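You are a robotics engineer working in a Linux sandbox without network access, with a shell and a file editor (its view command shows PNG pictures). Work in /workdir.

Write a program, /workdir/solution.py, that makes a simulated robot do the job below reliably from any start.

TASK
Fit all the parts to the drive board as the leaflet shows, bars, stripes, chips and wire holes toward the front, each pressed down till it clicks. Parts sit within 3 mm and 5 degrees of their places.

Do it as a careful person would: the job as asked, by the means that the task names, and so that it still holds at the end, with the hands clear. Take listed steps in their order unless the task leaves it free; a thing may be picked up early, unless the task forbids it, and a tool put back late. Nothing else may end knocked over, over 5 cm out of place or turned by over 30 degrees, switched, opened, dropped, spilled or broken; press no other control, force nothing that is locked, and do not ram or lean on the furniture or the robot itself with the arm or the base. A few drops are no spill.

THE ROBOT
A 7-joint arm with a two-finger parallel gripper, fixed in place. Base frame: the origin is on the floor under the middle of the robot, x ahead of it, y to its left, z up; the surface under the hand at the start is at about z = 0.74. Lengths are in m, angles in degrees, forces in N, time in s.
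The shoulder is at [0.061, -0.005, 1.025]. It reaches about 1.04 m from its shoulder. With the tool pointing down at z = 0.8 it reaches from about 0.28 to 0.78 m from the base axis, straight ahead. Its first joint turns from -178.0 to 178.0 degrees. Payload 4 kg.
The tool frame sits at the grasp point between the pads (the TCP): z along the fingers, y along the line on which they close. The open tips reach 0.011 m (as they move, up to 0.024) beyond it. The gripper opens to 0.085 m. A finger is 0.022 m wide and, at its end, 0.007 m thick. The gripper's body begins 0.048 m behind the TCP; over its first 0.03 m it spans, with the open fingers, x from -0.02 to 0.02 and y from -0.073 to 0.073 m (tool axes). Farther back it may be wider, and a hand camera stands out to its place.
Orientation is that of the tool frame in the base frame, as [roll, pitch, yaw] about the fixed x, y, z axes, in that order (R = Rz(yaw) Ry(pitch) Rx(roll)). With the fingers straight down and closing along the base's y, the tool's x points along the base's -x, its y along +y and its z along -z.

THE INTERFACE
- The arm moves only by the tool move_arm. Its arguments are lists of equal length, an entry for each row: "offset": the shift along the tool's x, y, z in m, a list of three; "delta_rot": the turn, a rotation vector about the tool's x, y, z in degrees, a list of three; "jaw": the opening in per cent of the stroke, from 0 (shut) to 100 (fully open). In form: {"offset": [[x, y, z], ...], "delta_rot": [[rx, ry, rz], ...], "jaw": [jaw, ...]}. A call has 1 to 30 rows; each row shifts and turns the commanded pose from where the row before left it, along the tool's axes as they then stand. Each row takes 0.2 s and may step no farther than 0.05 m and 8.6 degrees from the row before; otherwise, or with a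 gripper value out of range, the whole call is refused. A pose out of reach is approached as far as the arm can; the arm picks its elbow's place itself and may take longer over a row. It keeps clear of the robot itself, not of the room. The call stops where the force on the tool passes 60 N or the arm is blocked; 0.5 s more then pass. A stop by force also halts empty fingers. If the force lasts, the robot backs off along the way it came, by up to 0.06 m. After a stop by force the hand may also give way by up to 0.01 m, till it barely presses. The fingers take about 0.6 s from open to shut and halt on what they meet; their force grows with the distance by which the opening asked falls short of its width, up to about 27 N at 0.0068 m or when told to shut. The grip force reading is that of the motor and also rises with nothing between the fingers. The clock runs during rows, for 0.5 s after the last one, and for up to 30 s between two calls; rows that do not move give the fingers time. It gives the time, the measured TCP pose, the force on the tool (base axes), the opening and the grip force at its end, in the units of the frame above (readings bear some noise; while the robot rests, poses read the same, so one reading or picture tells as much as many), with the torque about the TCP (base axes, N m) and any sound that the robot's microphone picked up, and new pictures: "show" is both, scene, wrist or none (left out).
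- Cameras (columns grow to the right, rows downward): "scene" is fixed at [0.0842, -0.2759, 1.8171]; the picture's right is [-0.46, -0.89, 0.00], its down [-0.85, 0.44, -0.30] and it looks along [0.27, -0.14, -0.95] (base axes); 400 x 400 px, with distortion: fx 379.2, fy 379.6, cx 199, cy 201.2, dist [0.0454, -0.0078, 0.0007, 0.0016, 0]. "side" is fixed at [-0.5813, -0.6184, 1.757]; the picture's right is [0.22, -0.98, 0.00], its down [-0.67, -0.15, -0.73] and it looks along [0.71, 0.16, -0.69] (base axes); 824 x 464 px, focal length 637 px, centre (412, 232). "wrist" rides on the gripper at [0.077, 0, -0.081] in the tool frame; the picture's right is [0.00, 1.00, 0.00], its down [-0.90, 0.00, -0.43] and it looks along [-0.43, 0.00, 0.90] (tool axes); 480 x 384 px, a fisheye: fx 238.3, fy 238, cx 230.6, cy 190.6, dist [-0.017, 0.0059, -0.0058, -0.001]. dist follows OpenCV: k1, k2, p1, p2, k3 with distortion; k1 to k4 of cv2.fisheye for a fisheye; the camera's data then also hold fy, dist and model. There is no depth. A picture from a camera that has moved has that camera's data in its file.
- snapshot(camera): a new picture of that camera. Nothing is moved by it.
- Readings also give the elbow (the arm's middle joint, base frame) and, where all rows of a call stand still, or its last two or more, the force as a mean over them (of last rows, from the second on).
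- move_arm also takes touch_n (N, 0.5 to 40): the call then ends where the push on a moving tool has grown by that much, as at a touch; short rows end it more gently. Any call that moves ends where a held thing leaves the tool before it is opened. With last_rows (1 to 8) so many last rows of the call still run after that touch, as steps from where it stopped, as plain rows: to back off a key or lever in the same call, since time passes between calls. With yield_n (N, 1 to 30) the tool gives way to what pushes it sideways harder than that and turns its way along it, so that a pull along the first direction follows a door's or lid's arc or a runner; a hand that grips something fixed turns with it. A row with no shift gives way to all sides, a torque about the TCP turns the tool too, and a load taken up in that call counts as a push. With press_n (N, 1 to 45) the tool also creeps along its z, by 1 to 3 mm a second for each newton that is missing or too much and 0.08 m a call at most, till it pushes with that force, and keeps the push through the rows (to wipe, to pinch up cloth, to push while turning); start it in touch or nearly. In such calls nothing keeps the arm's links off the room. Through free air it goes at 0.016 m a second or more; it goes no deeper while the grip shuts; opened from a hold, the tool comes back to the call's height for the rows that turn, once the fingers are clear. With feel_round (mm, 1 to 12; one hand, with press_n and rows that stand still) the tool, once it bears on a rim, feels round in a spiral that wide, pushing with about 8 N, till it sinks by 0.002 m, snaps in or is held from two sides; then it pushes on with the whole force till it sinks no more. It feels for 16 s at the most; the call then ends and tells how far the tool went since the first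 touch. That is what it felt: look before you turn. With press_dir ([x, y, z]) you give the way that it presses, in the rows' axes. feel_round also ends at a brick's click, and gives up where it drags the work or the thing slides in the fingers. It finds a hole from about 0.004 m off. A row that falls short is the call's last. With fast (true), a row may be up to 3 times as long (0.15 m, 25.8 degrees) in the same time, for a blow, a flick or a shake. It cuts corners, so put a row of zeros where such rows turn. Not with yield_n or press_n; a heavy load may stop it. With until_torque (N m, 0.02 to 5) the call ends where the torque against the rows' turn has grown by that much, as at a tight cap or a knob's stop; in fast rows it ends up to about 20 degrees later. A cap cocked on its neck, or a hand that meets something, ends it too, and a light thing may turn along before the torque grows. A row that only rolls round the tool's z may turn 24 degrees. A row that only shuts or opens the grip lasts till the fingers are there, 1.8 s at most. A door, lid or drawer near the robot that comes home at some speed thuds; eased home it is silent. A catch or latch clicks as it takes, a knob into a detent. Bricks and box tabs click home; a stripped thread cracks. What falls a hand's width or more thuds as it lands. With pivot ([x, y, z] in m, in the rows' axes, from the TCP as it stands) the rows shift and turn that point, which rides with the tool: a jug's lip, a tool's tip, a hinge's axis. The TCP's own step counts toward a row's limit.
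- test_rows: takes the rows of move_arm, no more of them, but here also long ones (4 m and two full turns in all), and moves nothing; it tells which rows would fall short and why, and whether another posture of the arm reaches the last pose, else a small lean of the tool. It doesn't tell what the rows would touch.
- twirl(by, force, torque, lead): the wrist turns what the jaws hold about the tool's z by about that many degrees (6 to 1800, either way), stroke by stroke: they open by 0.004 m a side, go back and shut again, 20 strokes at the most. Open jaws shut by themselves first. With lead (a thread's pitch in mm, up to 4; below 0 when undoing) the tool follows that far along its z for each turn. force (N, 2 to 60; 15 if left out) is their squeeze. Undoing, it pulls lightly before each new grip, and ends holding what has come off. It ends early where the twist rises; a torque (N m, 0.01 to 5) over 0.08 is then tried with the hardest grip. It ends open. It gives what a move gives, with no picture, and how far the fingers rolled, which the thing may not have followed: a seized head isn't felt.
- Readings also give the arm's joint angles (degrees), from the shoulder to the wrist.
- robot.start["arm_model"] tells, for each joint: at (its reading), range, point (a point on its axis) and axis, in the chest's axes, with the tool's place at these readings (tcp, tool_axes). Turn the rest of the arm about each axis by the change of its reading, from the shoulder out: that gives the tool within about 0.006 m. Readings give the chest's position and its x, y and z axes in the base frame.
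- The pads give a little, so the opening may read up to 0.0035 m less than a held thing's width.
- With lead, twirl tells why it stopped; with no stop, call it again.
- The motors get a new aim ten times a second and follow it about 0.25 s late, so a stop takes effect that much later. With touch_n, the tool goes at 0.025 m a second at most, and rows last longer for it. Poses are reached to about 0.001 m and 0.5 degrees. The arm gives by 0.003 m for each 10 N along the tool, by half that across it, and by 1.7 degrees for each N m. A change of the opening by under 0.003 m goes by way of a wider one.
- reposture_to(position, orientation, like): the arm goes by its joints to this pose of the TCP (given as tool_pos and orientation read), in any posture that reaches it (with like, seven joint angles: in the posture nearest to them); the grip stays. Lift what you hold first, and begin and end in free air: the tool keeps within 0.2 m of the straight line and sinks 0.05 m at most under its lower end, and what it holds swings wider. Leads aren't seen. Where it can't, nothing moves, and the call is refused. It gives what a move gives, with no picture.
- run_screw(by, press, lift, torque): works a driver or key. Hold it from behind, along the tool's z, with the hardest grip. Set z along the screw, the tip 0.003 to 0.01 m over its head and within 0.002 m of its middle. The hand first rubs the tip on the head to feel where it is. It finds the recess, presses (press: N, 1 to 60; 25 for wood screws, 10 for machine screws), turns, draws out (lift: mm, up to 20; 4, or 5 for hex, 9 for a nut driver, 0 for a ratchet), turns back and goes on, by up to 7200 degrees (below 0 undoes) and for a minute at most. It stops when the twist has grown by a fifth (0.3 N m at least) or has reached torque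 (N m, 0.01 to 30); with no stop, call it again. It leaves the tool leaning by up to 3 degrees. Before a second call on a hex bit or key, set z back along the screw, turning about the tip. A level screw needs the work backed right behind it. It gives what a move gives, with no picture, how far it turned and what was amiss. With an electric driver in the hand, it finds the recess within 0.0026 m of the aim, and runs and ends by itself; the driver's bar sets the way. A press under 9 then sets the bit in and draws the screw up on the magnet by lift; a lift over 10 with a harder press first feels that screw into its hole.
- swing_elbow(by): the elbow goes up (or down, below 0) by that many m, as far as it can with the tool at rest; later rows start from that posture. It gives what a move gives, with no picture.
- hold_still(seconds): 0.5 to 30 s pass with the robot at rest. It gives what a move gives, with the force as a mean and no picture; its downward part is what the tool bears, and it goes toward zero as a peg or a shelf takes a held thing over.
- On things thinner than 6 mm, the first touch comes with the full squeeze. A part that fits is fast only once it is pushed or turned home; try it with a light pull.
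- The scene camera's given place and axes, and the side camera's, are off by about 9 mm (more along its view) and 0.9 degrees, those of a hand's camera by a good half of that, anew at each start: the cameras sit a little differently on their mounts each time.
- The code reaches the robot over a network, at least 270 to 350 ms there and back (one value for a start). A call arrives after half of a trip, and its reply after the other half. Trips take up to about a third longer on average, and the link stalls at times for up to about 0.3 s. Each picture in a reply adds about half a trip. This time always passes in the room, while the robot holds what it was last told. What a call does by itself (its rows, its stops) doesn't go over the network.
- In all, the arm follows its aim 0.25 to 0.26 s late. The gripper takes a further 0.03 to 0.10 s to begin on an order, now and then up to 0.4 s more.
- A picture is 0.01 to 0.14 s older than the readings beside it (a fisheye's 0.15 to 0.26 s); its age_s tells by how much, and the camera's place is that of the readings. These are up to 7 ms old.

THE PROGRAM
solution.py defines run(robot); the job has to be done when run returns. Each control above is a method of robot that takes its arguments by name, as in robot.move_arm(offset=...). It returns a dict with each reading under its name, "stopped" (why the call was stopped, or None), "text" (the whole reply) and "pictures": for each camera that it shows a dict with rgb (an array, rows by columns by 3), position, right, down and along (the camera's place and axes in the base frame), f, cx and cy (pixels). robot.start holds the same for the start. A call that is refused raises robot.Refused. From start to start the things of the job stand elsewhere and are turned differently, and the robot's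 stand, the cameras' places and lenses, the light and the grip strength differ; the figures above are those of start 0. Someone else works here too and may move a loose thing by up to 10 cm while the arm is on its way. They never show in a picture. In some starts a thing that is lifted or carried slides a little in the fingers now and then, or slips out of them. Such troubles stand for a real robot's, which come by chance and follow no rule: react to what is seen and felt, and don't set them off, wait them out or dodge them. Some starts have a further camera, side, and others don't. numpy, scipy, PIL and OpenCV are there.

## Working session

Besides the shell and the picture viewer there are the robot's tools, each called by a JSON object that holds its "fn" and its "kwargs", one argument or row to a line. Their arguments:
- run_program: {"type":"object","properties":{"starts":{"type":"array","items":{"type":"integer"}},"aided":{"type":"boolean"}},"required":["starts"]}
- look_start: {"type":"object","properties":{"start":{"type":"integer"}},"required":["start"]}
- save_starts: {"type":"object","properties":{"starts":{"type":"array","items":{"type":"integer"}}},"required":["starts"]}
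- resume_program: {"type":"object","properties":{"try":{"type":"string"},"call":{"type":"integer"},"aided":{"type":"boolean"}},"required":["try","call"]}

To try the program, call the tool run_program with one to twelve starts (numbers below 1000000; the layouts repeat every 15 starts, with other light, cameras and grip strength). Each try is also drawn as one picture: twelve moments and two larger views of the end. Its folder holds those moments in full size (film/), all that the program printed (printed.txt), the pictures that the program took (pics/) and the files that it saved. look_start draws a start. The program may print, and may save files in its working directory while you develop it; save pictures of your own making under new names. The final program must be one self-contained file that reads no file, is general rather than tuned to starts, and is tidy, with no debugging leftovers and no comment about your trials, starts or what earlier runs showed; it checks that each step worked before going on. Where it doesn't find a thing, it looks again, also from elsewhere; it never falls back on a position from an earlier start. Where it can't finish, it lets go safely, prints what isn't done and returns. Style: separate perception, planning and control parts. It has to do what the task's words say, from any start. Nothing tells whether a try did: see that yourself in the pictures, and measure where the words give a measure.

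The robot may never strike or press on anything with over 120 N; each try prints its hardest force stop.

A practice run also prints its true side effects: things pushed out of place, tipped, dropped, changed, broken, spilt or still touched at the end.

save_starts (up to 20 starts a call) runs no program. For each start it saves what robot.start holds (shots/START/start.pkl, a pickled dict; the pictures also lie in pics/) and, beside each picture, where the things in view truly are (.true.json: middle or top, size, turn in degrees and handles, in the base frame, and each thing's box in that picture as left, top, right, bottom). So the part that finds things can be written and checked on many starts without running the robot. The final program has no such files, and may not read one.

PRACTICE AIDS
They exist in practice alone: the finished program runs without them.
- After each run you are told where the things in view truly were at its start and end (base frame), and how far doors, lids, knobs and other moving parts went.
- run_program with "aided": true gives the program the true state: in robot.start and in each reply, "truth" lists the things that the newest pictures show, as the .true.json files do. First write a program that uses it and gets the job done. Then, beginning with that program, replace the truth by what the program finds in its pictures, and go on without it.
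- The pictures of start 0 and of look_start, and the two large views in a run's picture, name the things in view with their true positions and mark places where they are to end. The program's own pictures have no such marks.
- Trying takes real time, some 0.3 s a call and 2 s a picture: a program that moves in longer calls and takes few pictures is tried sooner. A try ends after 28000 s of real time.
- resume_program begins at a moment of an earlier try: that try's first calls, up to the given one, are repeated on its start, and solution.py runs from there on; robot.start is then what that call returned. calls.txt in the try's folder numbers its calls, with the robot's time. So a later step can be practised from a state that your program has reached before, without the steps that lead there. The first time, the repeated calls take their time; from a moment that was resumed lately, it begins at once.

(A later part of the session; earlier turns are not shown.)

```bash
cd /workdir; cut -c1-200 runs/007_start12/printed.txt
```

```text
g1 [505.2 498.3 779.2] cmd [505.1 499.2 780.3] F [0.7, -0.1, 0.0] T [0.01, -0.01, -0.01] w 0.0221 43.9 None ['mean force: [-0.08, 0.04, -0.13]']
g2 [504.9 499.2 779.8] cmd [504.7 499.9 780.3] F [-0.5, 0.1, 0.8] T [-0.01, -0.01, 0.0] w 0.0221 43.0 None ['mean force: [-0.19, -0.16, -0.13]']
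go [0.5515 0.2026 0.8159] err [ 2.5 -3.9 -1.5] rot [ 0.5 -0.1  0.1] F [1.9, -4.9, 0.0] w 0.0221 None [49.8, 52.5, 50.7, 87.4, -43.7, 61.5, -168.7]
(0, 3) [-2.3  7.9  2.6] cmd [-0.8  4.9  2.1] F [-0.2, -0.4, 0.4] T [-0.01, -0.02, 0.04] w 0.0221 44.2 None []
    [-2.2  8.   1. ] cmd [-0.8  4.9  0.3] F [-0.3, -0.3, 2.7] T [0.0, -0.04, 0.0] w 0.0221 43.4 None ['mean force: [0.15, 0.52, 1.79]']
go [0.5522 0.2026 0.8111] err [-1.6  3.1  2.4] rot [-0.5  0.1 -0.1] F [2.1, -0.5, 3.0] w 0.0221 None [50.3, 52.4, 50.4, 87.7, -44.1, 61.3, -168.9]
    [-2.4  8.   1. ] cmd [-2.4  8.   1. ] F [2.1, -0.5, 3.0] T [0.01, -0.04, 0.03] w 0.0221 44.1 None ['mean force: [0.61, 0.22, 3.71]']
    [-2.4  8.   1. ] cmd [-2.4  8.  -0.8] F [0.7, 0.1, 7.6] T [-0.03, 0.02, -0.01] w 0.0221 43.6 None ['mean force: [-0.25, -0.67, 7.72]']
    [-2.4  8.1  1. ] cmd [-2.4  8.  -2.6] F [-1.2, -0.5, 11.7] T [-0.09, 0.05, -0.05] w 0.0221 43.5 None ['mean force: [-1.17, -0.62, 11.15]']
(0, 2) [-0.3  2.3  2.5] cmd [0.4 1.6 4.3] F [-0.5, -0.8, -0.2] T [-0.02, 0.01, -0.03] w 0.0221 43.6 None []
    [-0.4  2.4  1.4] cmd [0.4 1.6 2.5] F [-0.4, 0.0, 0.3] T [-0.02, 0.0, -0.01] w 0.0221 44.0 None ['mean force: [-0.18, -0.15, 0.63]']
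    [-0.3  2.4  1.3] cmd [0.4 1.6 0.7] F [-0.8, 0.0, 2.8] T [-0.03, 0.01, -0.05] w 0.0221 44.0 None ['mean force: [-1.02, -0.14, 3.92]']
    [0.1 2.5 1.3] cmd [ 0.4  1.6 -1.1] F [-1.5, -0.1, 6.5] T [-0.01, 0.04, -0.01] w 0.0221 43.5 None ['mean force: [-1.99, -0.63, 7.47]']
go [0.5534 0.1993 0.8096] err [-0.  1.  4.] rot [-0.  0.  0.] F [-2.9, -0.9, 11.1] w 0.0221 None [49.4, 52.4, 50.2, 87.4, -44.0, 61.4, -168.3]
    [0.4 2.6 1.1] cmd [0.4 2.6 1.1] F [-2.9, -0.9, 11.1] T [-0.13, 0.05, -0.03] w 0.0221 43.5 None ['mean force: [-2.9, -0.76, 10.8]']
go [0.5534 0.2003 0.8216] err [-1.1 -1.  -6.2] rot [-0.1  0.2  0. ] F [0.3, -0.1, 0.2] w 0.0221 None [49.4, 52.1, 50.3, 87.6, -43.8, 61.6, -168.3]
(0, 1.5) [0.6 0.6 2. ] cmd [0.8 0.1 1.9] F [-0.7, -0.6, 0.2] T [0.01, -0.01, 0.02] w 0.0221 44.0 None []
    [0.5 0.5 0.6] cmd [0.8 0.1 0.1] F [-0.6, -0.1, 3.0] T [0.06, 0.03, -0.02] w 0.0221 43.4 None ['mean force: [-1.08, -0.45, 1.82]']
    [ 0.8  0.5 -0.2] cmd [ 0.8  0.1 -1.7] F [-0.8, -0.6, 4.3] T [-0.05, 0.02, 0.02] w 0.0221 43.9 None ['mean force: [-0.45, -0.57, 3.7]']
    [ 0.7  0.5 -1.1] cmd [ 0.8  0.1 -3.5] F [-2.2, -0.3, 7.9] T [-0.02, 0.09, 0.01] w 0.0221 43.4 None ['mean force: [-1.49, -0.39, 6.39]']
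    [ 0.7  0.5 -1.6] cmd [ 0.8  0.1 -5.3] F [-1.6, -1.5, 7.8] T [-0.04, 0.05, -0.04] w 0.0221 43.8 None ['mean force: [-2.33, -0.3, 7.44]']
(0, 1) [0.3 0.5 1.7] cmd [0.  0.4 2. ] F [2.7, -1.1, 1.2] T [-0.02, -0.06, 0.0] w 0.0221 44.2 None []
    [0.4 0.6 0.6] cmd [0.  0.4 0.2] F [2.1, -1.3, 2.2] T [-0.05, -0.08, -0.03] w 0.0221 43.6 None ['mean force: [2.64, -1.02, 1.97]']
    [ 0.4  0.6 -0. ] cmd [ 0.   0.4 -1.6] F [1.3, -2.1, 3.5] T [-0.11, -0.01, -0.02] w 0.0221 43.6 None ['mean force: [0.35, -1.93, 3.8]']
    [ 0.5  0.6 -0.5] cmd [ 0.   0.4 -3.4] F [-0.2, -2.6, 4.6] T [-0.13, 0.02, -0.03] w 0.0221 44.3 None ['mean force: [-0.39, -2.59, 5.76]']
go [0.553  0.1981 0.8073] err [0.6 0.2 4.1] rot [ 0.1 -0.3 -0. ] F [0.8, -2.9, 7.4] w 0.0221 None [49.2, 52.4, 50.0, 87.9, -44.1, 60.8, -168.0]
    [ 0.6  0.6 -1.1] cmd [ 0.6  0.6 -1.1] F [0.8, -2.9, 7.4] T [-0.09, -0.05, -0.05] w 0.0221 43.8 None ['mean force: [0.84, -1.54, 6.8]']
go [0.5536 0.1983 0.8194] err [-0.4 -0.1 -4.9] rot [-0.1 -0.1 -0. ] F [2.6, 0.4, 0.7] w 0.0221 None [49.3, 52.0, 50.1, 88.0, -43.9, 60.9, -168.0]
(2, 0) [2.  0.  2.3] cmd [2.3 0.1 1.7] F [0.0, -0.3, 0.0] T [-0.02, 0.0, -0.01] w 0.0221 43.8 None []
    [ 2.7 -0.2  1.5] cmd [ 2.3  0.1 -0.1] F [1.1, -0.4, 2.5] T [-0.02, -0.01, 0.01] w 0.0221 43.7 None ['mean force: [0.35, 0.42, 1.69]']
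    [ 2.6 -0.1  1.5] cmd [ 2.3  0.1 -1.9] F [-0.2, -1.2, 6.7] T [0.01, 0.06, 0.0] w 0.0221 44.2 None ['mean force: [-0.7, -0.14, 6.14]']
go [0.5553 0.1978 0.8088] err [ 0.5 -0.2  5.1] rot [0.  0.4 0. ] F [-1.4, -1.3, 9.4] w 0.0221 None [48.8, 52.5, 50.0, 87.0, -43.8, 61.7, -168.2]
    [ 2.8 -0.1  1.4] cmd [ 2.8 -0.1  1.4] F [-1.4, -1.3, 9.4] T [0.01, 0.09, -0.02] w 0.0221 43.7 None ['mean force: [-1.57, -0.52, 9.77]']
go [0.5558 0.1976 0.8219] err [-0.5  0.6 -5. ] rot [0. 0. 0.] F [-1.5, 0.5, -0.1] w 0.0221 None [48.9, 52.2, 50.2, 87.0, -43.6, 61.9, -168.4]
(1.5, 0) [1.1 0.4 1.9] cmd [ 3.  -1.5  2.5] F [-4.9, 3.2, -0.8] T [0.06, 0.18, -0.02] w 0.0221 42.9 None []
    [1.1 0.4 1.8] cmd [ 3.  -1.5  0.7] F [-5.7, 1.6, 2.8] T [0.06, 0.22, -0.05] w 0.0221 43.7 None ['mean force: [-6.02, 1.81, 3.05]']
    [0.9 0.4 0.4] cmd [ 3.  -1.5 -1.1] F [-6.4, 1.3, 3.9] T [0.06, 0.24, 0.03] w 0.0221 43.7 None ['mean force: [-6.43, 1.84, 3.61]']
go [0.556  0.1962 0.8096] err [-2.3  1.9  2.8] rot [-0.2  0.3 -0.1] F [-4.3, 1.2, 5.0] w 0.0221 None [48.6, 52.5, 49.7, 87.2, -43.9, 61.7, -168.0]
    [ 0.7  0.4 -0.1] cmd [ 0.7  0.4 -0.1] F [-4.3, 1.2, 5.0] T [0.06, 0.23, -0.02] w 0.0221 43.8 None ['mean force: [-5.23, 1.09, 5.05]']
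    [ 0.8  0.2 -1. ] cmd [ 0.7  0.4 -1.9] F [-6.0, 1.0, 5.8] T [0.07, 0.22, 0.0] w 0.0221 43.4 None ['mean force: [-5.27, 1.26, 6.64]']
go [0.5537 0.1981 0.8186] err [ 0.2  0.  -4.3] rot [0.1 0.1 0. ] F [-4.3, 3.1, -1.5] w 0.0221 None [48.6, 52.4, 49.8, 86.9, -43.6, 62.2, -168.2]
(1, 0) [0.8 0.2 2. ] cmd [-0.1  0.4  0.2] F [-1.1, 2.8, 0.9] T [0.1, 0.05, 0.05] w 0.0221 44.2 None []
    [0.7 0.1 0.9] cmd [-0.1  0.4 -1.6] F [-1.9, 2.5, 2.9] T [0.12, 0.11, 0.01] w 0.0221 43.7 None ['mean force: [-2.33, 2.31, 2.69]']
    [ 0.8  0.4 -0.2] cmd [-0.1  0.4 -3.4] F [-0.9, 2.7, 4.7] T [0.1, 0.08, -0.03] w 0.0221 44.3 None ['mean force: [-1.71, 2.32, 4.42]']
go [0.5529 0.1981 0.8073] err [ 0.9 -0.4  4.2] rot [-0.2 -0.2 -0. ] F [-2.8, 2.1, 5.7] w 0.0221 None [48.6, 52.5, 49.6, 87.4, -44.0, 61.4, -167.9]
    [ 0.8  0.  -1. ] cmd [ 0.8  0.  -1. ] F [-2.8, 2.1, 5.7] T [0.11, 0.15, 0.0] w 0.0221 43.8 None ['mean force: [-3.18, 2.05, 6.19]']
    [ 0.8  0.2 -2. ] cmd [ 0.8  0.  -2.8] F [-3.0, 2.0, 8.0] T [0.06, 0.11, 0.0] w 0.0221 43.8 None ['mean force: [-2.91, 1.99, 8.44]']
go [0.5538 0.1977 0.8177] err [-0.1  0.2 -6.9] rot [ 0.2 -0.2 -0. ] F [0.7, 3.8, -3.9] w 0.0221 None [48.8, 52.4, 49.6, 87.6, -43.9, 61.1, -167.9]
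go [0.553  0.1977 0.8145] err [ 0.9 -2.   3.4] rot [ 0.1 -0.   0.1] F [0.0, 0.5, 0.3] w 0.0221 None [48.9, 51.8, 50.1, 87.5, -43.3, 61.7, -168.2]
(0, 0) [0.5 0.4 2.2] cmd [ 0.8 -0.3  1.3] F [-0.8, -0.2, -0.5] T [0.01, 0.02, -0.01] w 0.0221 43.8 None []
    [0.5 0.3 0.8] cmd [ 0.8 -0.3 -0.5] F [0.2, 0.6, 2.0] T [0.03, 0.03, -0.01] w 0.0221 44.0 None ['mean force: [-0.75, 0.66, 1.64]']
    [ 0.4  0.4 -0. ] cmd [ 0.8 -0.3 -2.3] F [-1.6, 1.5, 3.3] T [0.05, 0.06, -0.01] w 0.0221 44.0 None ['mean force: [-1.43, 1.54, 3.43]']
    [ 0.8  0.4 -0.5] cmd [ 0.8 -0.3 -4.1] F [-2.9, 0.5, 6.3] T [0.05, 0.11, 0.0] w 0.0221 43.4 None ['mean force: [-2.73, -0.05, 5.95]']
    [ 0.6  0.3 -1.9] cmd [ 0.8 -0.3 -5.9] F [-3.4, 0.0, 7.6] T [0.0, 0.12, -0.01] w 0.0221 44.0 None ['mean force: [-3.75, -0.08, 7.86]']
    [0.2 0.2 0.9] cmd [-1.8 -1.9 -0.9] F [2.8, 4.1, 1.1] T [0.16, -0.12, 0.0] w 0.0221 43.5 None ['mean force: [2.59, 3.94, 0.76]']
go [0.5512 0.1958 0.8106] err [2.  2.1 2.8] rot [-0.3 -0.4 -0.1] F [1.8, 4.5, 2.3] w 0.0221 None [49.0, 51.9, 49.6, 88.2, -43.9, 60.6, -167.7]
    [0.2 0.2 0.9] cmd [0.2 0.2 0.9] F [1.8, 4.5, 2.3] T [0.16, -0.05, 0.0] w 0.0221 44.2 None ['mean force: [1.65, 3.14, 2.85]']
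    [0.3 0.3 0.6] cmd [ 0.2  0.2 -0.1] F [0.5, 2.8, 3.6] T [0.13, -0.07, 0.03] w 0.0221 43.8 None ['mean force: [1.65, 3.44, 3.78]']
    [ 0.2  0.2 -0.1] cmd [ 0.2  0.2 -1.1] F [1.9, 2.5, 5.1] T [0.15, -0.06, 0.03] w 0.0221 44.1 None ['mean force: [1.1, 3.06, 5.13]']
    [ 0.2  0.2 -0.3] cmd [ 0.2  0.2 -2.1] F [1.2, 3.1, 6.2] T [0.15, -0.05, -0.04] w 0.0221 43.7 None ['mean force: [0.94, 2.92, 5.8]']
    [ 0.1  0.2 -1.1] cmd [ 0.2  0.2 -3.1] F [1.1, 4.0, 7.2] T [0.15, -0.05, -0.03] w 0.0221 44.1 None ['mean force: [1.83, 3.92, 6.77]']
    [ 0.3  0.2 -1.6] cmd [ 0.2  0.2 -4.1] F [0.9, 3.1, 7.5] T [0.12, -0.05, -0.01] w 0.0221 43.4 None ['mean force: [0.83, 2.69, 7.75]']
    [ 0.3  0.2 -2.1] cmd [ 0.2  0.2 -5.1] F [-0.2, 3.0, 9.2] T [0.12, 0.0, 0.0] w 0.0221 43.5 None ['mean force: [0.24, 2.71, 9.19]']
    [-0.1  0.2 -2.4] cmd [ 0.2  0.2 -6.1] F [1.9, 3.0, 10.2] T [0.12, -0.05, -0.01] w 0.0221 43.9 None ['mean force: [1.82, 2.49, 8.82]']
    [ 0.4  0.2 -4.1] cmd [ 0.2  0.2 -7.1] F [2.5, 2.5, 7.9] T [0.1, -0.08, -0.04] w 0.0221 44.0 None ['mean force: [1.91, 2.53, 8.39]']
    [ 0.4  0.1 -5.1] cmd [ 0.2  0.2 -8.1] F [1.9, 2.5, 8.3] T [0.05, -0.08, 0.0] w 0.0221 43.9 None ['mean force: [1.99, 2.35, 7.55]', 'heard: snap']
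    [ 0.4  0.1 -5.4] cmd [ 0.2  0.2 -9.1] F [2.0, 1.8, 9.5] T [0.1, -0.05, 0.02] w 0.0221 43.7 None ['mean force: [1.71, 2.34, 8.95]']
go [0.5532 0.1979 0.8024] err [ 0.4 -0.1  4.6] rot [0.  0.1 0. ] F [0.6, 2.3, 11.6] w 0.0221 None [48.7, 52.5, 49.2, 88.3, -44.4, 60.0, -167.5]
    [ 0.6  0.1 -5.5] cmd [ 0.6  0.1 -5.5] F [0.6, 2.3, 11.6] T [0.04, 0.05, -0.03] w 0.0221 44.2 None ['mean force: [0.08, 2.52, 11.89]']
    [ 0.6  0.1 -5.5] cmd [ 0.6  0.1 -6.5] F [0.5, 2.5, 13.6] T [0.07, 0.09, -0.06] w 0.0221 44.4 None ['mean force: [-0.79, 2.34, 13.1]']
    [ 0.6  0.1 -5.5] cmd [ 0.6  0.1 -7.5] F [-0.9, 2.0, 15.5] T [0.06, 0.15, -0.04] w 0.0221 43.6 None ['mean force: [-1.34, 2.2, 15.45]']
    [ 0.7  0.1 -5.5] cmd [ 0.6  0.1 -8.5] F [-2.0, 1.8, 17.3] T [0.01, 0.17, -0.01] w 0.0221 43.4 None ['mean force: [-1.77, 2.01, 17.13]']
t: 186.9
tool_pos: [0.5537, 0.1978, 0.807]
orientation: [179.6, 0.0, -179.9]
force: [-0.3, 2.7, 16.6]
mean force: [-1.65, 1.84, 17.24]
wrist_torque: [0.03, 0.13, 0.01]
grip_width: 0.0221
gripper_force: 42.8
joint angles: [48.6, 52.5, 49.2, 88.1, -44.3, 60.2, -167.5]
elbow: [0.2882, 0.2466, 1.2775]
joints allow a turn about the tool's z of: [20.0, -360.0]
chest position: [-0.0003, -0.0001, 1.0247]
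chest axes: [[1.0, 0.0, 0.0004], [0.0, 1.0, 0.0001], [-0.0004, -0.0001, 1.0]]
 up [ 0.7  0.1 -5.5] cmd [ 0.6  0.1 -6.5] F [-1.2, 2.9, 15.0] T [0.06, 0.15, -0.01] w 0.0221 43.7 None ['mean force: [-1.42, 2.41, 15.16]']
 up [ 0.7  0.1 -5.5] cmd [ 0.6  0.1 -4.5] F [-0.1, 2.8, 11.6] T [0.09, 0.12, -0.03] w 0.0221 44.2 None ['mean force: [0.36, 2.62, 11.77]']
 up [ 0.7  0.1 -5.5] cmd [ 0.6  0.1 -2.5] F [1.7, 3.8, 6.0] T [0.07, 0.06, 0.01] w 0.0221 44.0 None ['mean force: [1.55, 2.95, 6.91]']
go [0.5536 0.1978 0.812 ] err [ 0.  0. -5.] rot [0. 0. 0.] F [3.2, 3.9, 2.0] w 0.0221 None [48.7, 52.4, 49.2, 88.3, -44.3, 60.0, -167.5]
 up [ 0.6  0.1 -5.5] cmd [ 0.6  0.1 -5.5] F [3.2, 3.9, 2.0] T [0.12, 0.0, -0.03] w 0.0221 43.9 None ['mean force: [3.02, 4.46, 2.62]']
 up [ 0.6  0.1 -5.5] cmd [ 0.6  0.1 -3.5] F [4.1, 4.8, -1.3] T [0.15, -0.09, -0.02] w 0.0221 44.0 None ['mean force: [4.57, 4.87, -1.09]']
go [0.5536 0.1978 0.811 ] err [-0.1  0.  -4. ] rot [-0.  -0.1 -0. ] F [6.3, 4.7, -5.2] w 0.0221 None [48.8, 52.4, 49.2, 88.5, -44.3, 59.8, -167.4]
 up [ 0.5  0.1 -5.5] cmd [ 0.5  0.1 -5.5] F [6.3, 4.7, -5.2] T [0.22, -0.15, -0.02] w 0.0221 44.4 None ['mean force: [5.25, 5.29, -4.79]']
 up [ 0.5  0.1 -5.2] cmd [ 0.5  0.1 -3.5] F [5.4, 4.3, -7.5] T [0.14, -0.18, -0.02] w 0.0221 44.0 None ['mean force: [5.65, 4.24, -8.05]']
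 up [ 0.3  0.4 -3.2] cmd [ 0.5  0.1 -1.5] F [5.1, 4.1, -8.6] T [0.16, -0.18, 0.0] w 0.0221 43.6 None ['mean force: [5.83, 4.49, -8.59]']
 up [-1.4 -1.5  2.6] cmd [0.5 0.1 0.5] F [0.4, 0.3, -0.3] T [-0.01, 0.01, 0.02] w 0.0221 43.8 None ['mean force: [0.58, 0.53, -0.49]', 'heard: pop']
go [0.5535 0.1978 0.863 ] err [-2.8 -2.   2.7] rot [0.3 0.3 0.1] F [-0.1, 0.0, -0.6] w 0.0347 None [50.2, 47.7, 52.4, 85.6, -39.8, 66.6, -170.7]
```

```bash
cd /workdir
mkdir -p dev/src; cat > dev/src/00_head.py <<'EOF'
"""Fits the nineteen parts of the drive board in the order of its leaflet.

The file has five sections: geometry, the catalogue of things, perception,
planning and control. Poses are 4 x 4 matrices in the base frame, lengths are
in metres (in the catalogue in millimetres) and angles are in degrees.
"""
import functools
import itertools
from dataclasses import dataclass, field

import cv2
import numpy as np
from scipy import ndimage
from scipy.spatial.transform import Rotation

EOF
cat > dev/src/10_geometry.py <<'EOF'

# =============================================================================
# Geometry
# =============================================================================

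MM = 0.001
X, Y, Z = np.eye(3)


def unit(v):
    v = np.asarray(v, float)
    return v / (np.linalg.norm(v, axis=-1, keepdims=True) + 1e-12)


def turn(axis, degrees):
    return Rotation.from_rotvec(unit(axis) * np.radians(degrees)).as_matrix()


def rotvec(matrix):
    return Rotation.from_matrix(matrix).as_rotvec(degrees=True)


def frame(rotation=None, origin=(0, 0, 0)):
    pose = np.eye(4)
    if rotation is not None:
        pose[:3, :3] = rotation
    pose[:3, 3] = origin
    return pose


def inverse(pose):
    return frame(pose[:3, :3].T, -pose[:3, 3] @ pose[:3, :3])


def carry(pose, points):
    """The points, given in the pose's own axes, in the outer frame."""
    return np.asarray(points) @ pose[:3, :3].T + pose[:3, 3]


def shifted(pose, by):
    return frame(pose[:3, :3], pose[:3, 3] + by)


def nudged(pose, twist, about):
    """The pose moved by a twist (shift, rotation vector in radians) about a point."""
    rotation = Rotation.from_rotvec(twist[3:]).as_matrix()
    return frame(rotation @ pose[:3, :3], about + rotation @ (pose[:3, 3] - about) + twist[:3])


def between(start, end, share):
    rotation = Rotation.from_rotvec(share * rotvec(start[:3, :3].T @ end[:3, :3]), degrees=True)
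    return frame(start[:3, :3] @ rotation.as_matrix(), start[:3, 3] + share * (end[:3, 3] - start[:3, 3]))


def apart(a, b):
    """The distance and the angle between two poses."""
    return np.linalg.norm(a[:3, 3] - b[:3, 3]), np.linalg.norm(rotvec(a[:3, :3].T @ b[:3, :3]))


def heading(v):
    return np.degrees(np.arctan2(v[1], v[0]))


def angle_between(a, b):
    return np.degrees(np.arccos(np.clip(unit(a) @ unit(b), -1, 1)))


def sphere_points(count):
    index = np.arange(count) + 0.5
    z = 1 - 2 * index / count
    around = np.pi * (1 + 5 ** 0.5) * index
    return np.stack([np.sqrt(1 - z * z) * np.cos(around), np.sqrt(1 - z * z) * np.sin(around), z], 1)


class Solid:
    """A convex prism of one material; a mark is a solid of which only one face counts."""

    def __init__(self, outline, low, high, material, axis=2, smooth=False, mark=None):
        self.material, self.smooth, self.mark = material, smooth, mark
        count = len(outline)
        rings = [np.roll(np.c_[outline, np.full(count, level)], axis + 1, 1) * MM for level in (low, high)]
        self.corners = np.vstack(rings)
        ring = np.arange(count)
        after = (ring + 1) % count
        self.faces = [[i, j, j + count, i + count] for i, j in zip(ring, after)]
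        self.faces += [list(ring[::-1]), list(ring + count)]
        first = np.array([self.corners[face[:3]] for face in self.faces])
        self.normals = unit(np.cross(first[:, 1] - first[:, 0], first[:, 2] - first[:, 1]) / MM ** 2)
        self.offsets = np.sum(self.normals * first[:, 0], 1)
        self.edges = [(i, j, i, count, False) for i, j in zip(ring, after)]
        self.edges += [(i + count, j + count, i, count + 1, False) for i, j in zip(ring, after)]
        self.edges += [(j, j + count, i, j, smooth) for i, j in zip(ring, after)]

    def depth_inside(self, points):
        return -(points @ self.normals.T - self.offsets).max(-1)

    def entry(self, origins, directions, shrink=0.0):
        """How far each ray runs till it enters (infinity for a miss), and by which face."""
        slope = directions @ self.normals.T
        room = self.offsets - shrink - origins @ self.normals.T
        reach = room / np.where(np.abs(slope) < 1e-9, 1e-9, slope)
        inward = np.where(slope <= -1e-9, reach, -np.inf)
        near = inward.max(-1)
        far = np.where(slope <= -1e-9, np.inf, reach).min(-1)
        return np.where((near < far) & (far > 0), near, np.inf), inward.argmax(-1)


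def span(size):
    return (-size / 2, size / 2) if np.isscalar(size) else size


def box(x, y, z, material, at=(0, 0), mark=None):
    """A box from ranges (low, high), or from sizes about the middle."""
    (x0, x1), (y0, y1) = np.add(span(x), at[0]), np.add(span(y), at[1])
    return Solid([(x0, y0), (x1, y0), (x1, y1), (x0, y1)], *span(z), material, mark=mark)


def rod(radius, along, material, at=(0, 0), axis=2, sides=24, mark=None):
    around = (np.arange(sides) + 0.5) * 2 * np.pi / sides
    outline = radius * np.stack([np.cos(around), np.sin(around)], 1) + at
    return Solid(outline, *span(along), material, axis, smooth=True, mark=mark)


class Shape:
    """A rigid thing made of solids, with points along its edges and on its faces."""

    def __init__(self, solids, spacing=1.5):
        self.solids = solids
        self.bodies = [solid for solid in solids if solid.mark is None]
        self.corners = np.vstack([solid.corners for solid in self.bodies])
        self.low, self.high = self.corners.min(0), self.corners.max(0)
        self.middle = (self.low + self.high) / 2
        self.radius = np.linalg.norm(self.corners - self.middle, axis=1).max()
        self.materials = sorted({solid.material for solid in solids})
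        self.spacing = spacing * MM

    def blocks(self, points, toward, shrink=0.1 * MM):
        """Whether the shape stands in the rays that start at the points."""
        hidden = np.zeros(np.broadcast_shapes(np.shape(points), np.shape(toward))[:-1], bool)
        for solid in self.bodies:
            hidden |= np.isfinite(solid.entry(points, toward, shrink)[0])
        return hidden

    def cast(self, origin, directions):
        """The distance to the first solid on each ray, that solid's index and its normal."""
        distance = np.full(len(directions), np.inf)
        index = np.full(len(directions), -1)
        normal = np.zeros((len(directions), 3))
        for number, solid in enumerate(self.solids):
            centre = solid.corners.mean(0) - origin
            size = np.linalg.norm(solid.corners - solid.corners.mean(0), axis=1).max()
            near = np.flatnonzero(centre @ centre - (directions @ centre) ** 2 < size ** 2)
            reach, face = solid.entry(origin, directions[near])
            first = (reach < distance[near]) & (reach > 0)
            near = near[first]
            distance[near], index[near], normal[near] = reach[first], number, solid.normals[face[first]]
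        return distance, index, normal

    @functools.cached_property
    def edges(self):
        """Points on the edges: place, direction, the two faces' normals, smoothness, solid."""
        rows = []
        for number, solid in enumerate(self.solids):
            for i, j, a, b, smooth in solid.edges:
                normals = solid.normals[[a, b]]
                if solid.mark is not None and (normals @ solid.mark).max() < 0.9:
                    continue
                start, line = solid.corners[i], solid.corners[j] - solid.corners[i]
                length = np.linalg.norm(line)
                if length < 1.2 * MM:
                    continue
                margin = 0 if solid.smooth and not smooth else min(0.7 * MM / length, 0.4)
                count = max(1, round(length * (1 - 2 * margin) / self.spacing))
                for share in margin + (1 - 2 * margin) * (np.arange(count) + 0.5) / count:
                    rows.append((start + share * line, line / length, *normals, smooth, number))
        return [np.array(column) for column in zip(*rows)]

    def surface(self, spacing):
        """Points on the outer faces: place, normal, area and index of the material."""
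        rows = []
        for solid in self.solids:
            for face, normal in zip(solid.faces, solid.normals):
                if solid.mark is not None and normal @ solid.mark < 0.9:
                    continue
                points, area = face_points(solid.corners[face], spacing)
                free = np.ones(len(points), bool)
                for other in self.solids:
                    if other is not solid:
                        free &= other.depth_inside(points + normal * 0.02 * MM) < 0
                rows += [(point, normal, area, self.materials.index(solid.material)) for point in points[free]]
        return [np.array(column) for column in zip(*rows)]


def face_points(corners, spacing):
    """Evenly spread points on a rectangle or a regular polygon, and the area of each."""
    if len(corners) == 4:
        u, v = corners[1] - corners[0], corners[3] - corners[0]
        counts = [max(1, round(np.linalg.norm(side) / spacing)) for side in (u, v)]
        a, b = np.meshgrid(*[(np.arange(count) + 0.5) / count for count in counts])
        points = corners[0] + a.reshape(-1, 1) * u + b.reshape(-1, 1) * v
        return points, np.linalg.norm(np.cross(u, v)) / len(points)
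    centre = corners.mean(0)
    u = corners[0] - centre
    v = np.cross(unit(np.cross(u, corners[1] - centre)), u)
    area = np.pi * u @ u
    count = max(1, round(area / spacing ** 2))
    index = np.arange(count)
    radius, around = np.sqrt((index + 0.5 * (count > 1)) / count), index * 2.39996
    return centre + np.outer(radius * np.cos(around), u) + np.outer(radius * np.sin(around), v), area / count

EOF
cat > dev/src/30_views.py <<'EOF'

# =============================================================================
# Perception: pictures and edges
# =============================================================================


class View:
    """A picture with its camera; pose holds the axes right, down and along."""

    def __init__(self, picture, tool=None, opening=None):
        self.rgb = np.asarray(picture["rgb"], np.float32)
        axes = np.stack([picture["right"], picture["down"], picture["along"]], 1)
        self.given = frame(Rotation.from_matrix(axes).as_matrix(), picture["position"])
        self.pose = self.given
        self.focal = np.array([picture["f"], picture.get("fy", picture["f"])])
        self.centre = np.array([picture["cx"], picture["cy"]])
        self.dist = np.asarray(picture.get("dist", np.zeros(5)), float)
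        self.fisheye = picture.get("model") == "fisheye"
        self.tool, self.opening = tool, opening

    @property
    def eye(self):
        return self.pose[:3, 3]

    def project(self, points):
        """Pixels (column, row) of points; far outside the picture for those not in front."""
        x, y, z = np.moveaxis((points - self.eye) @ self.pose[:3, :3], -1, 0)
        k = self.dist
        if self.fisheye:
            radius = np.hypot(x, y) + 1e-12
            angle = np.arctan2(radius, z)
            a2 = np.minimum(angle, 1.3) ** 2
            scale = angle * (1 + a2 * (k[0] + a2 * (k[1] + a2 * (k[2] + a2 * k[3])))) / radius
            x, y = x * scale, y * scale
        else:
            x, y = np.clip(x / np.maximum(z, 1e-6), -2, 2), np.clip(y / np.maximum(z, 1e-6), -2, 2)
            r2 = x * x + y * y
            scale = 1 + r2 * (k[0] + r2 * (k[1] + r2 * k[4]))
            x, y = (x * scale + 2 * k[2] * x * y + k[3] * (r2 + 2 * x * x),
                    y * scale + 2 * k[3] * x * y + k[2] * (r2 + 2 * y * y))
        return np.stack([x, y], -1) * self.focal + self.centre

    def rays(self, pixels):
        matrix = np.array([[self.focal[0], 0, self.centre[0]], [0, self.focal[1], self.centre[1]], [0, 0, 1]])
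        undistort = cv2.fisheye.undistortPoints if self.fisheye else cv2.undistortPoints
        flat = undistort(np.reshape(pixels, (-1, 1, 2)).astype(float), matrix, self.dist)[:, 0]
        return (unit(np.c_[flat, np.ones(len(flat))]) @ self.pose[:3, :3].T).reshape(*np.shape(pixels)[:-1], 3)

    def contains(self, pixels, margin=2):
        rows, columns = self.rgb.shape[:2]
        inside = (pixels >= margin).all(-1) & (pixels <= np.array([columns, rows]) - 1 - margin).all(-1)
        if self.fisheye:
            inside &= np.linalg.norm((pixels - self.centre) / self.focal, axis=-1) < 1.0
        return inside

    def shows(self, points):
        """Whether points lie in the picture and not behind the hand."""
        visible = self.contains(self.project(points))
        if self.tool is not None:
            to_tool = inverse(self.tool)
            local = carry(to_tool, points[visible])
            visible[visible] = ~hand_shape(round(self.opening, 4)).blocks(
                local, unit(carry(to_tool, self.eye) - local), shrink=-0.8 * MM)
        return visible

    def sample(self, pixels, image=None):
        """The picture (or another of its size) at pixels given as rows x columns x 2."""
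        pixels = pixels.astype(np.float32)
        return cv2.remap(self.rgb if image is None else image, pixels[..., 0], pixels[..., 1],
                         cv2.INTER_CUBIC, borderMode=cv2.BORDER_REPLICATE)


@dataclass
class EdgeMatches:
    """For points on a shape's edges: how far along `across` the picture has the edge."""
    points: np.ndarray
    across: np.ndarray
    offset: np.ndarray
    pixel: np.ndarray
    strength: np.ndarray
    outline: np.ndarray
    index: np.ndarray

    def rows(self, about):
        """How each offset changes with a twist of the shape about a point."""
        return np.c_[self.across, np.cross(self.points - about, self.across)]

    def weights(self, scale, offset=None):
        """Robust weights (1 / m^2), with the scale of outliers in pixels."""
        miss = (self.offset if offset is None else offset) / self.pixel
        return self.strength / (1 + (miss / scale) ** 2) ** 2 / (0.5 * self.pixel) ** 2


def visible_edges(view, shape, pose, others=()):
    """The indices of the edge points that the view shows, and which are on the outline."""
    points, _, first, second, smooth, _ = shape.edges
    toward = unit(carry(inverse(pose), view.eye) - points)
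    a, b = np.sum(first * toward, 1), np.sum(second * toward, 1)
    marks = np.array([solid.mark is not None for solid in shape.solids])[shape.edges[5]]
    outline = (a * b < 0) & ~marks
    crease = (np.minimum(a, b) > 0.2) & ~smooth & ~marks
    facing = np.zeros(len(points), bool)
    for number in np.unique(shape.edges[5][marks]):
        mine = shape.edges[5] == number
        facing[mine] = toward[mine] @ shape.solids[number].mark > 0.3
    index = np.flatnonzero(outline | crease | facing)
    index = index[~shape.blocks(points[index], toward[index])]
    index = index[view.shows(carry(pose, points[index]))]
    for other, other_pose in others:
        to_other = inverse(other_pose)
        local = carry(to_other @ pose, points[index])
        index = index[~other.blocks(local, unit(carry(to_other, view.eye) - local))]
    return index, outline[index]


def match_edges(view, shape, pose, reach, seen):
    """Looks across each visible edge, up to reach pixels, for the step in colour."""
    index, outline = seen
    points = carry(pose, shape.edges[0][index])
    along = shape.edges[1][index] @ pose[:3, :3].T
    sight = points - view.eye
    across = np.cross(along, unit(sight))
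    slant = np.linalg.norm(across, axis=1)
    across = unit(across)
    outward = (shape.edges[2][index] + shape.edges[3][index]) @ pose[:3, :3].T
    across *= np.where(np.sum(across * outward, 1) < 0, -1, 1)[:, None]
    pixel = np.linalg.norm(sight, axis=1) / view.focal[0]
    if not len(index):
        return EdgeMatches(points, across, pixel, pixel, pixel, outline, index)
    step = 0.25
    steps = np.arange(-reach - 1.5, reach + 1.51, step)
    origin = view.project(points)
    out = view.project(points + across * pixel[:, None]) - origin
    side = unit(view.project(points + along * pixel[:, None]) - origin)
    line = origin[:, None] + steps[:, None] * out[:, None]
    profile = sum(view.sample(line + k * side[:, None]) for k in (-0.8, 0, 0.8)) / 3
    change = ndimage.gaussian_filter1d(profile, 0.45 / step, axis=1, order=1, mode="nearest") / step
    grey = change.mean(-1)
    size = np.sqrt(grey ** 2 + 4 * np.mean((change - grey[..., None]) ** 2, -1))
    contrast = size / (0.035 * profile.mean(-1) + 2.5)
    peak = np.zeros(size.shape, bool)
    peak[:, 1:-1] = (size[:, 1:-1] >= size[:, :-2]) & (size[:, 1:-1] > size[:, 2:])
    peak &= np.abs(steps) <= reach
    merit = peak * np.minimum(contrast, 3) * np.exp(-(steps / reach) ** 2)
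    best = np.clip(merit.argmax(1), 1, len(steps) - 2)
    row = np.arange(len(best))
    before, top, after = (size[row, best + k] for k in (-1, 0, 1))
    place = steps[best] + step * np.clip(0.5 * (before - after) / np.minimum(before - 2 * top + after, -1e-6), -1, 1)
    strength = np.clip(contrast[row, best] - 0.4, 0, 1) * (merit[row, best] > 0) * np.clip(slant * 1.3, 0, 1)
    return EdgeMatches(points, across, place * pixel, pixel, strength, outline, index)

EOF
cat > dev/src/20_catalogue.py <<'EOF'

def finger_reach(opening):
    return -0.033 + np.sqrt(0.0575 ** 2 - (opening / 2 - 0.0055) ** 2)

@functools.lru_cache(64)
def hand_shape(opening):
    half, tip = opening / 2 / MM, finger_reach(opening) / MM
    solids = [box(40, 146, (-90, -48), "black")]
    for s in (-1, 1):
        solids.append(box(22, sorted((s * half, s * (half + 7.5))), (tip - 38, tip), "black"))
        solids.append(box(36, sorted((s * (half - 2), s * (half + 30))), (-48, tip - 36), "black"))
    return Shape(solids)
EOF
cat > dev/build.sh <<'EOF'
#!/bin/sh
cd /workdir; cat dev/src/*.py > dev/sol.py
EOF
chmod +x dev/build.sh; dev/build.sh; python3 -c "
import sys; sys.path.insert(0,'dev')
from sol import *
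b=box(10,20,(0,5),'a'); print(b.normals,b.offsets); r=rod(5,(0,3),'a',axis=1,sides=4,at=(20,0)); print(r.corners, r.normals)"
```

```text
[[ 0. -1.  0.]
 [ 1.  0.  0.]
 [ 0.  1. -0.]
 [-1.  0.  0.]
 [ 0.  0. -1.]
 [ 0.  0.  1.]] [0.01  0.005 0.01  0.005 0.    0.005]
[[ 0.00353553  0.          0.02353553]
 [ 0.00353553  0.          0.01646447]
 [-0.00353553  0.          0.01646447]
 [-0.00353553  0.          0.02353553]
 [ 0.00353553  0.003       0.02353553]
 [ 0.00353553  0.003       0.01646447]
 [-0.00353553  0.003       0.01646447]
 [-0.00353553  0.003       0.02353553]] [[ 1.00000000e+00 -0.00000000e+00  6.13317367e-17]
 [ 0.00000000e+00  0.00000000e+00 -1.00000000e+00]
 [-1.00000000e+00  0.00000000e+00 -1.83995210e-16]
 [ 0.00000000e+00  0.00000000e+00  1.00000000e+00]
 [ 0.00000000e+00 -1.00000000e+00  0.00000000e+00]
 [ 0.00000000e+00  1.00000000e+00  0.00000000e+00]]
```

```bash
cd /workdir && ls && ls dev dev/src && cat dev/build.sh
```

```text
dev
pics
runs
shots
solution.py
start0
v
dev:
ba0.py
ba1.py
ba2.py
base.py
build.sh
camu.py
crop.py
ex1.py
mont.py
sol.py
src

dev/src:
00_head.py
10_geometry.py
20_catalogue.py
30_views.py
#!/bin/sh
cd /workdir; cat dev/src/*.py > dev/sol.py
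```

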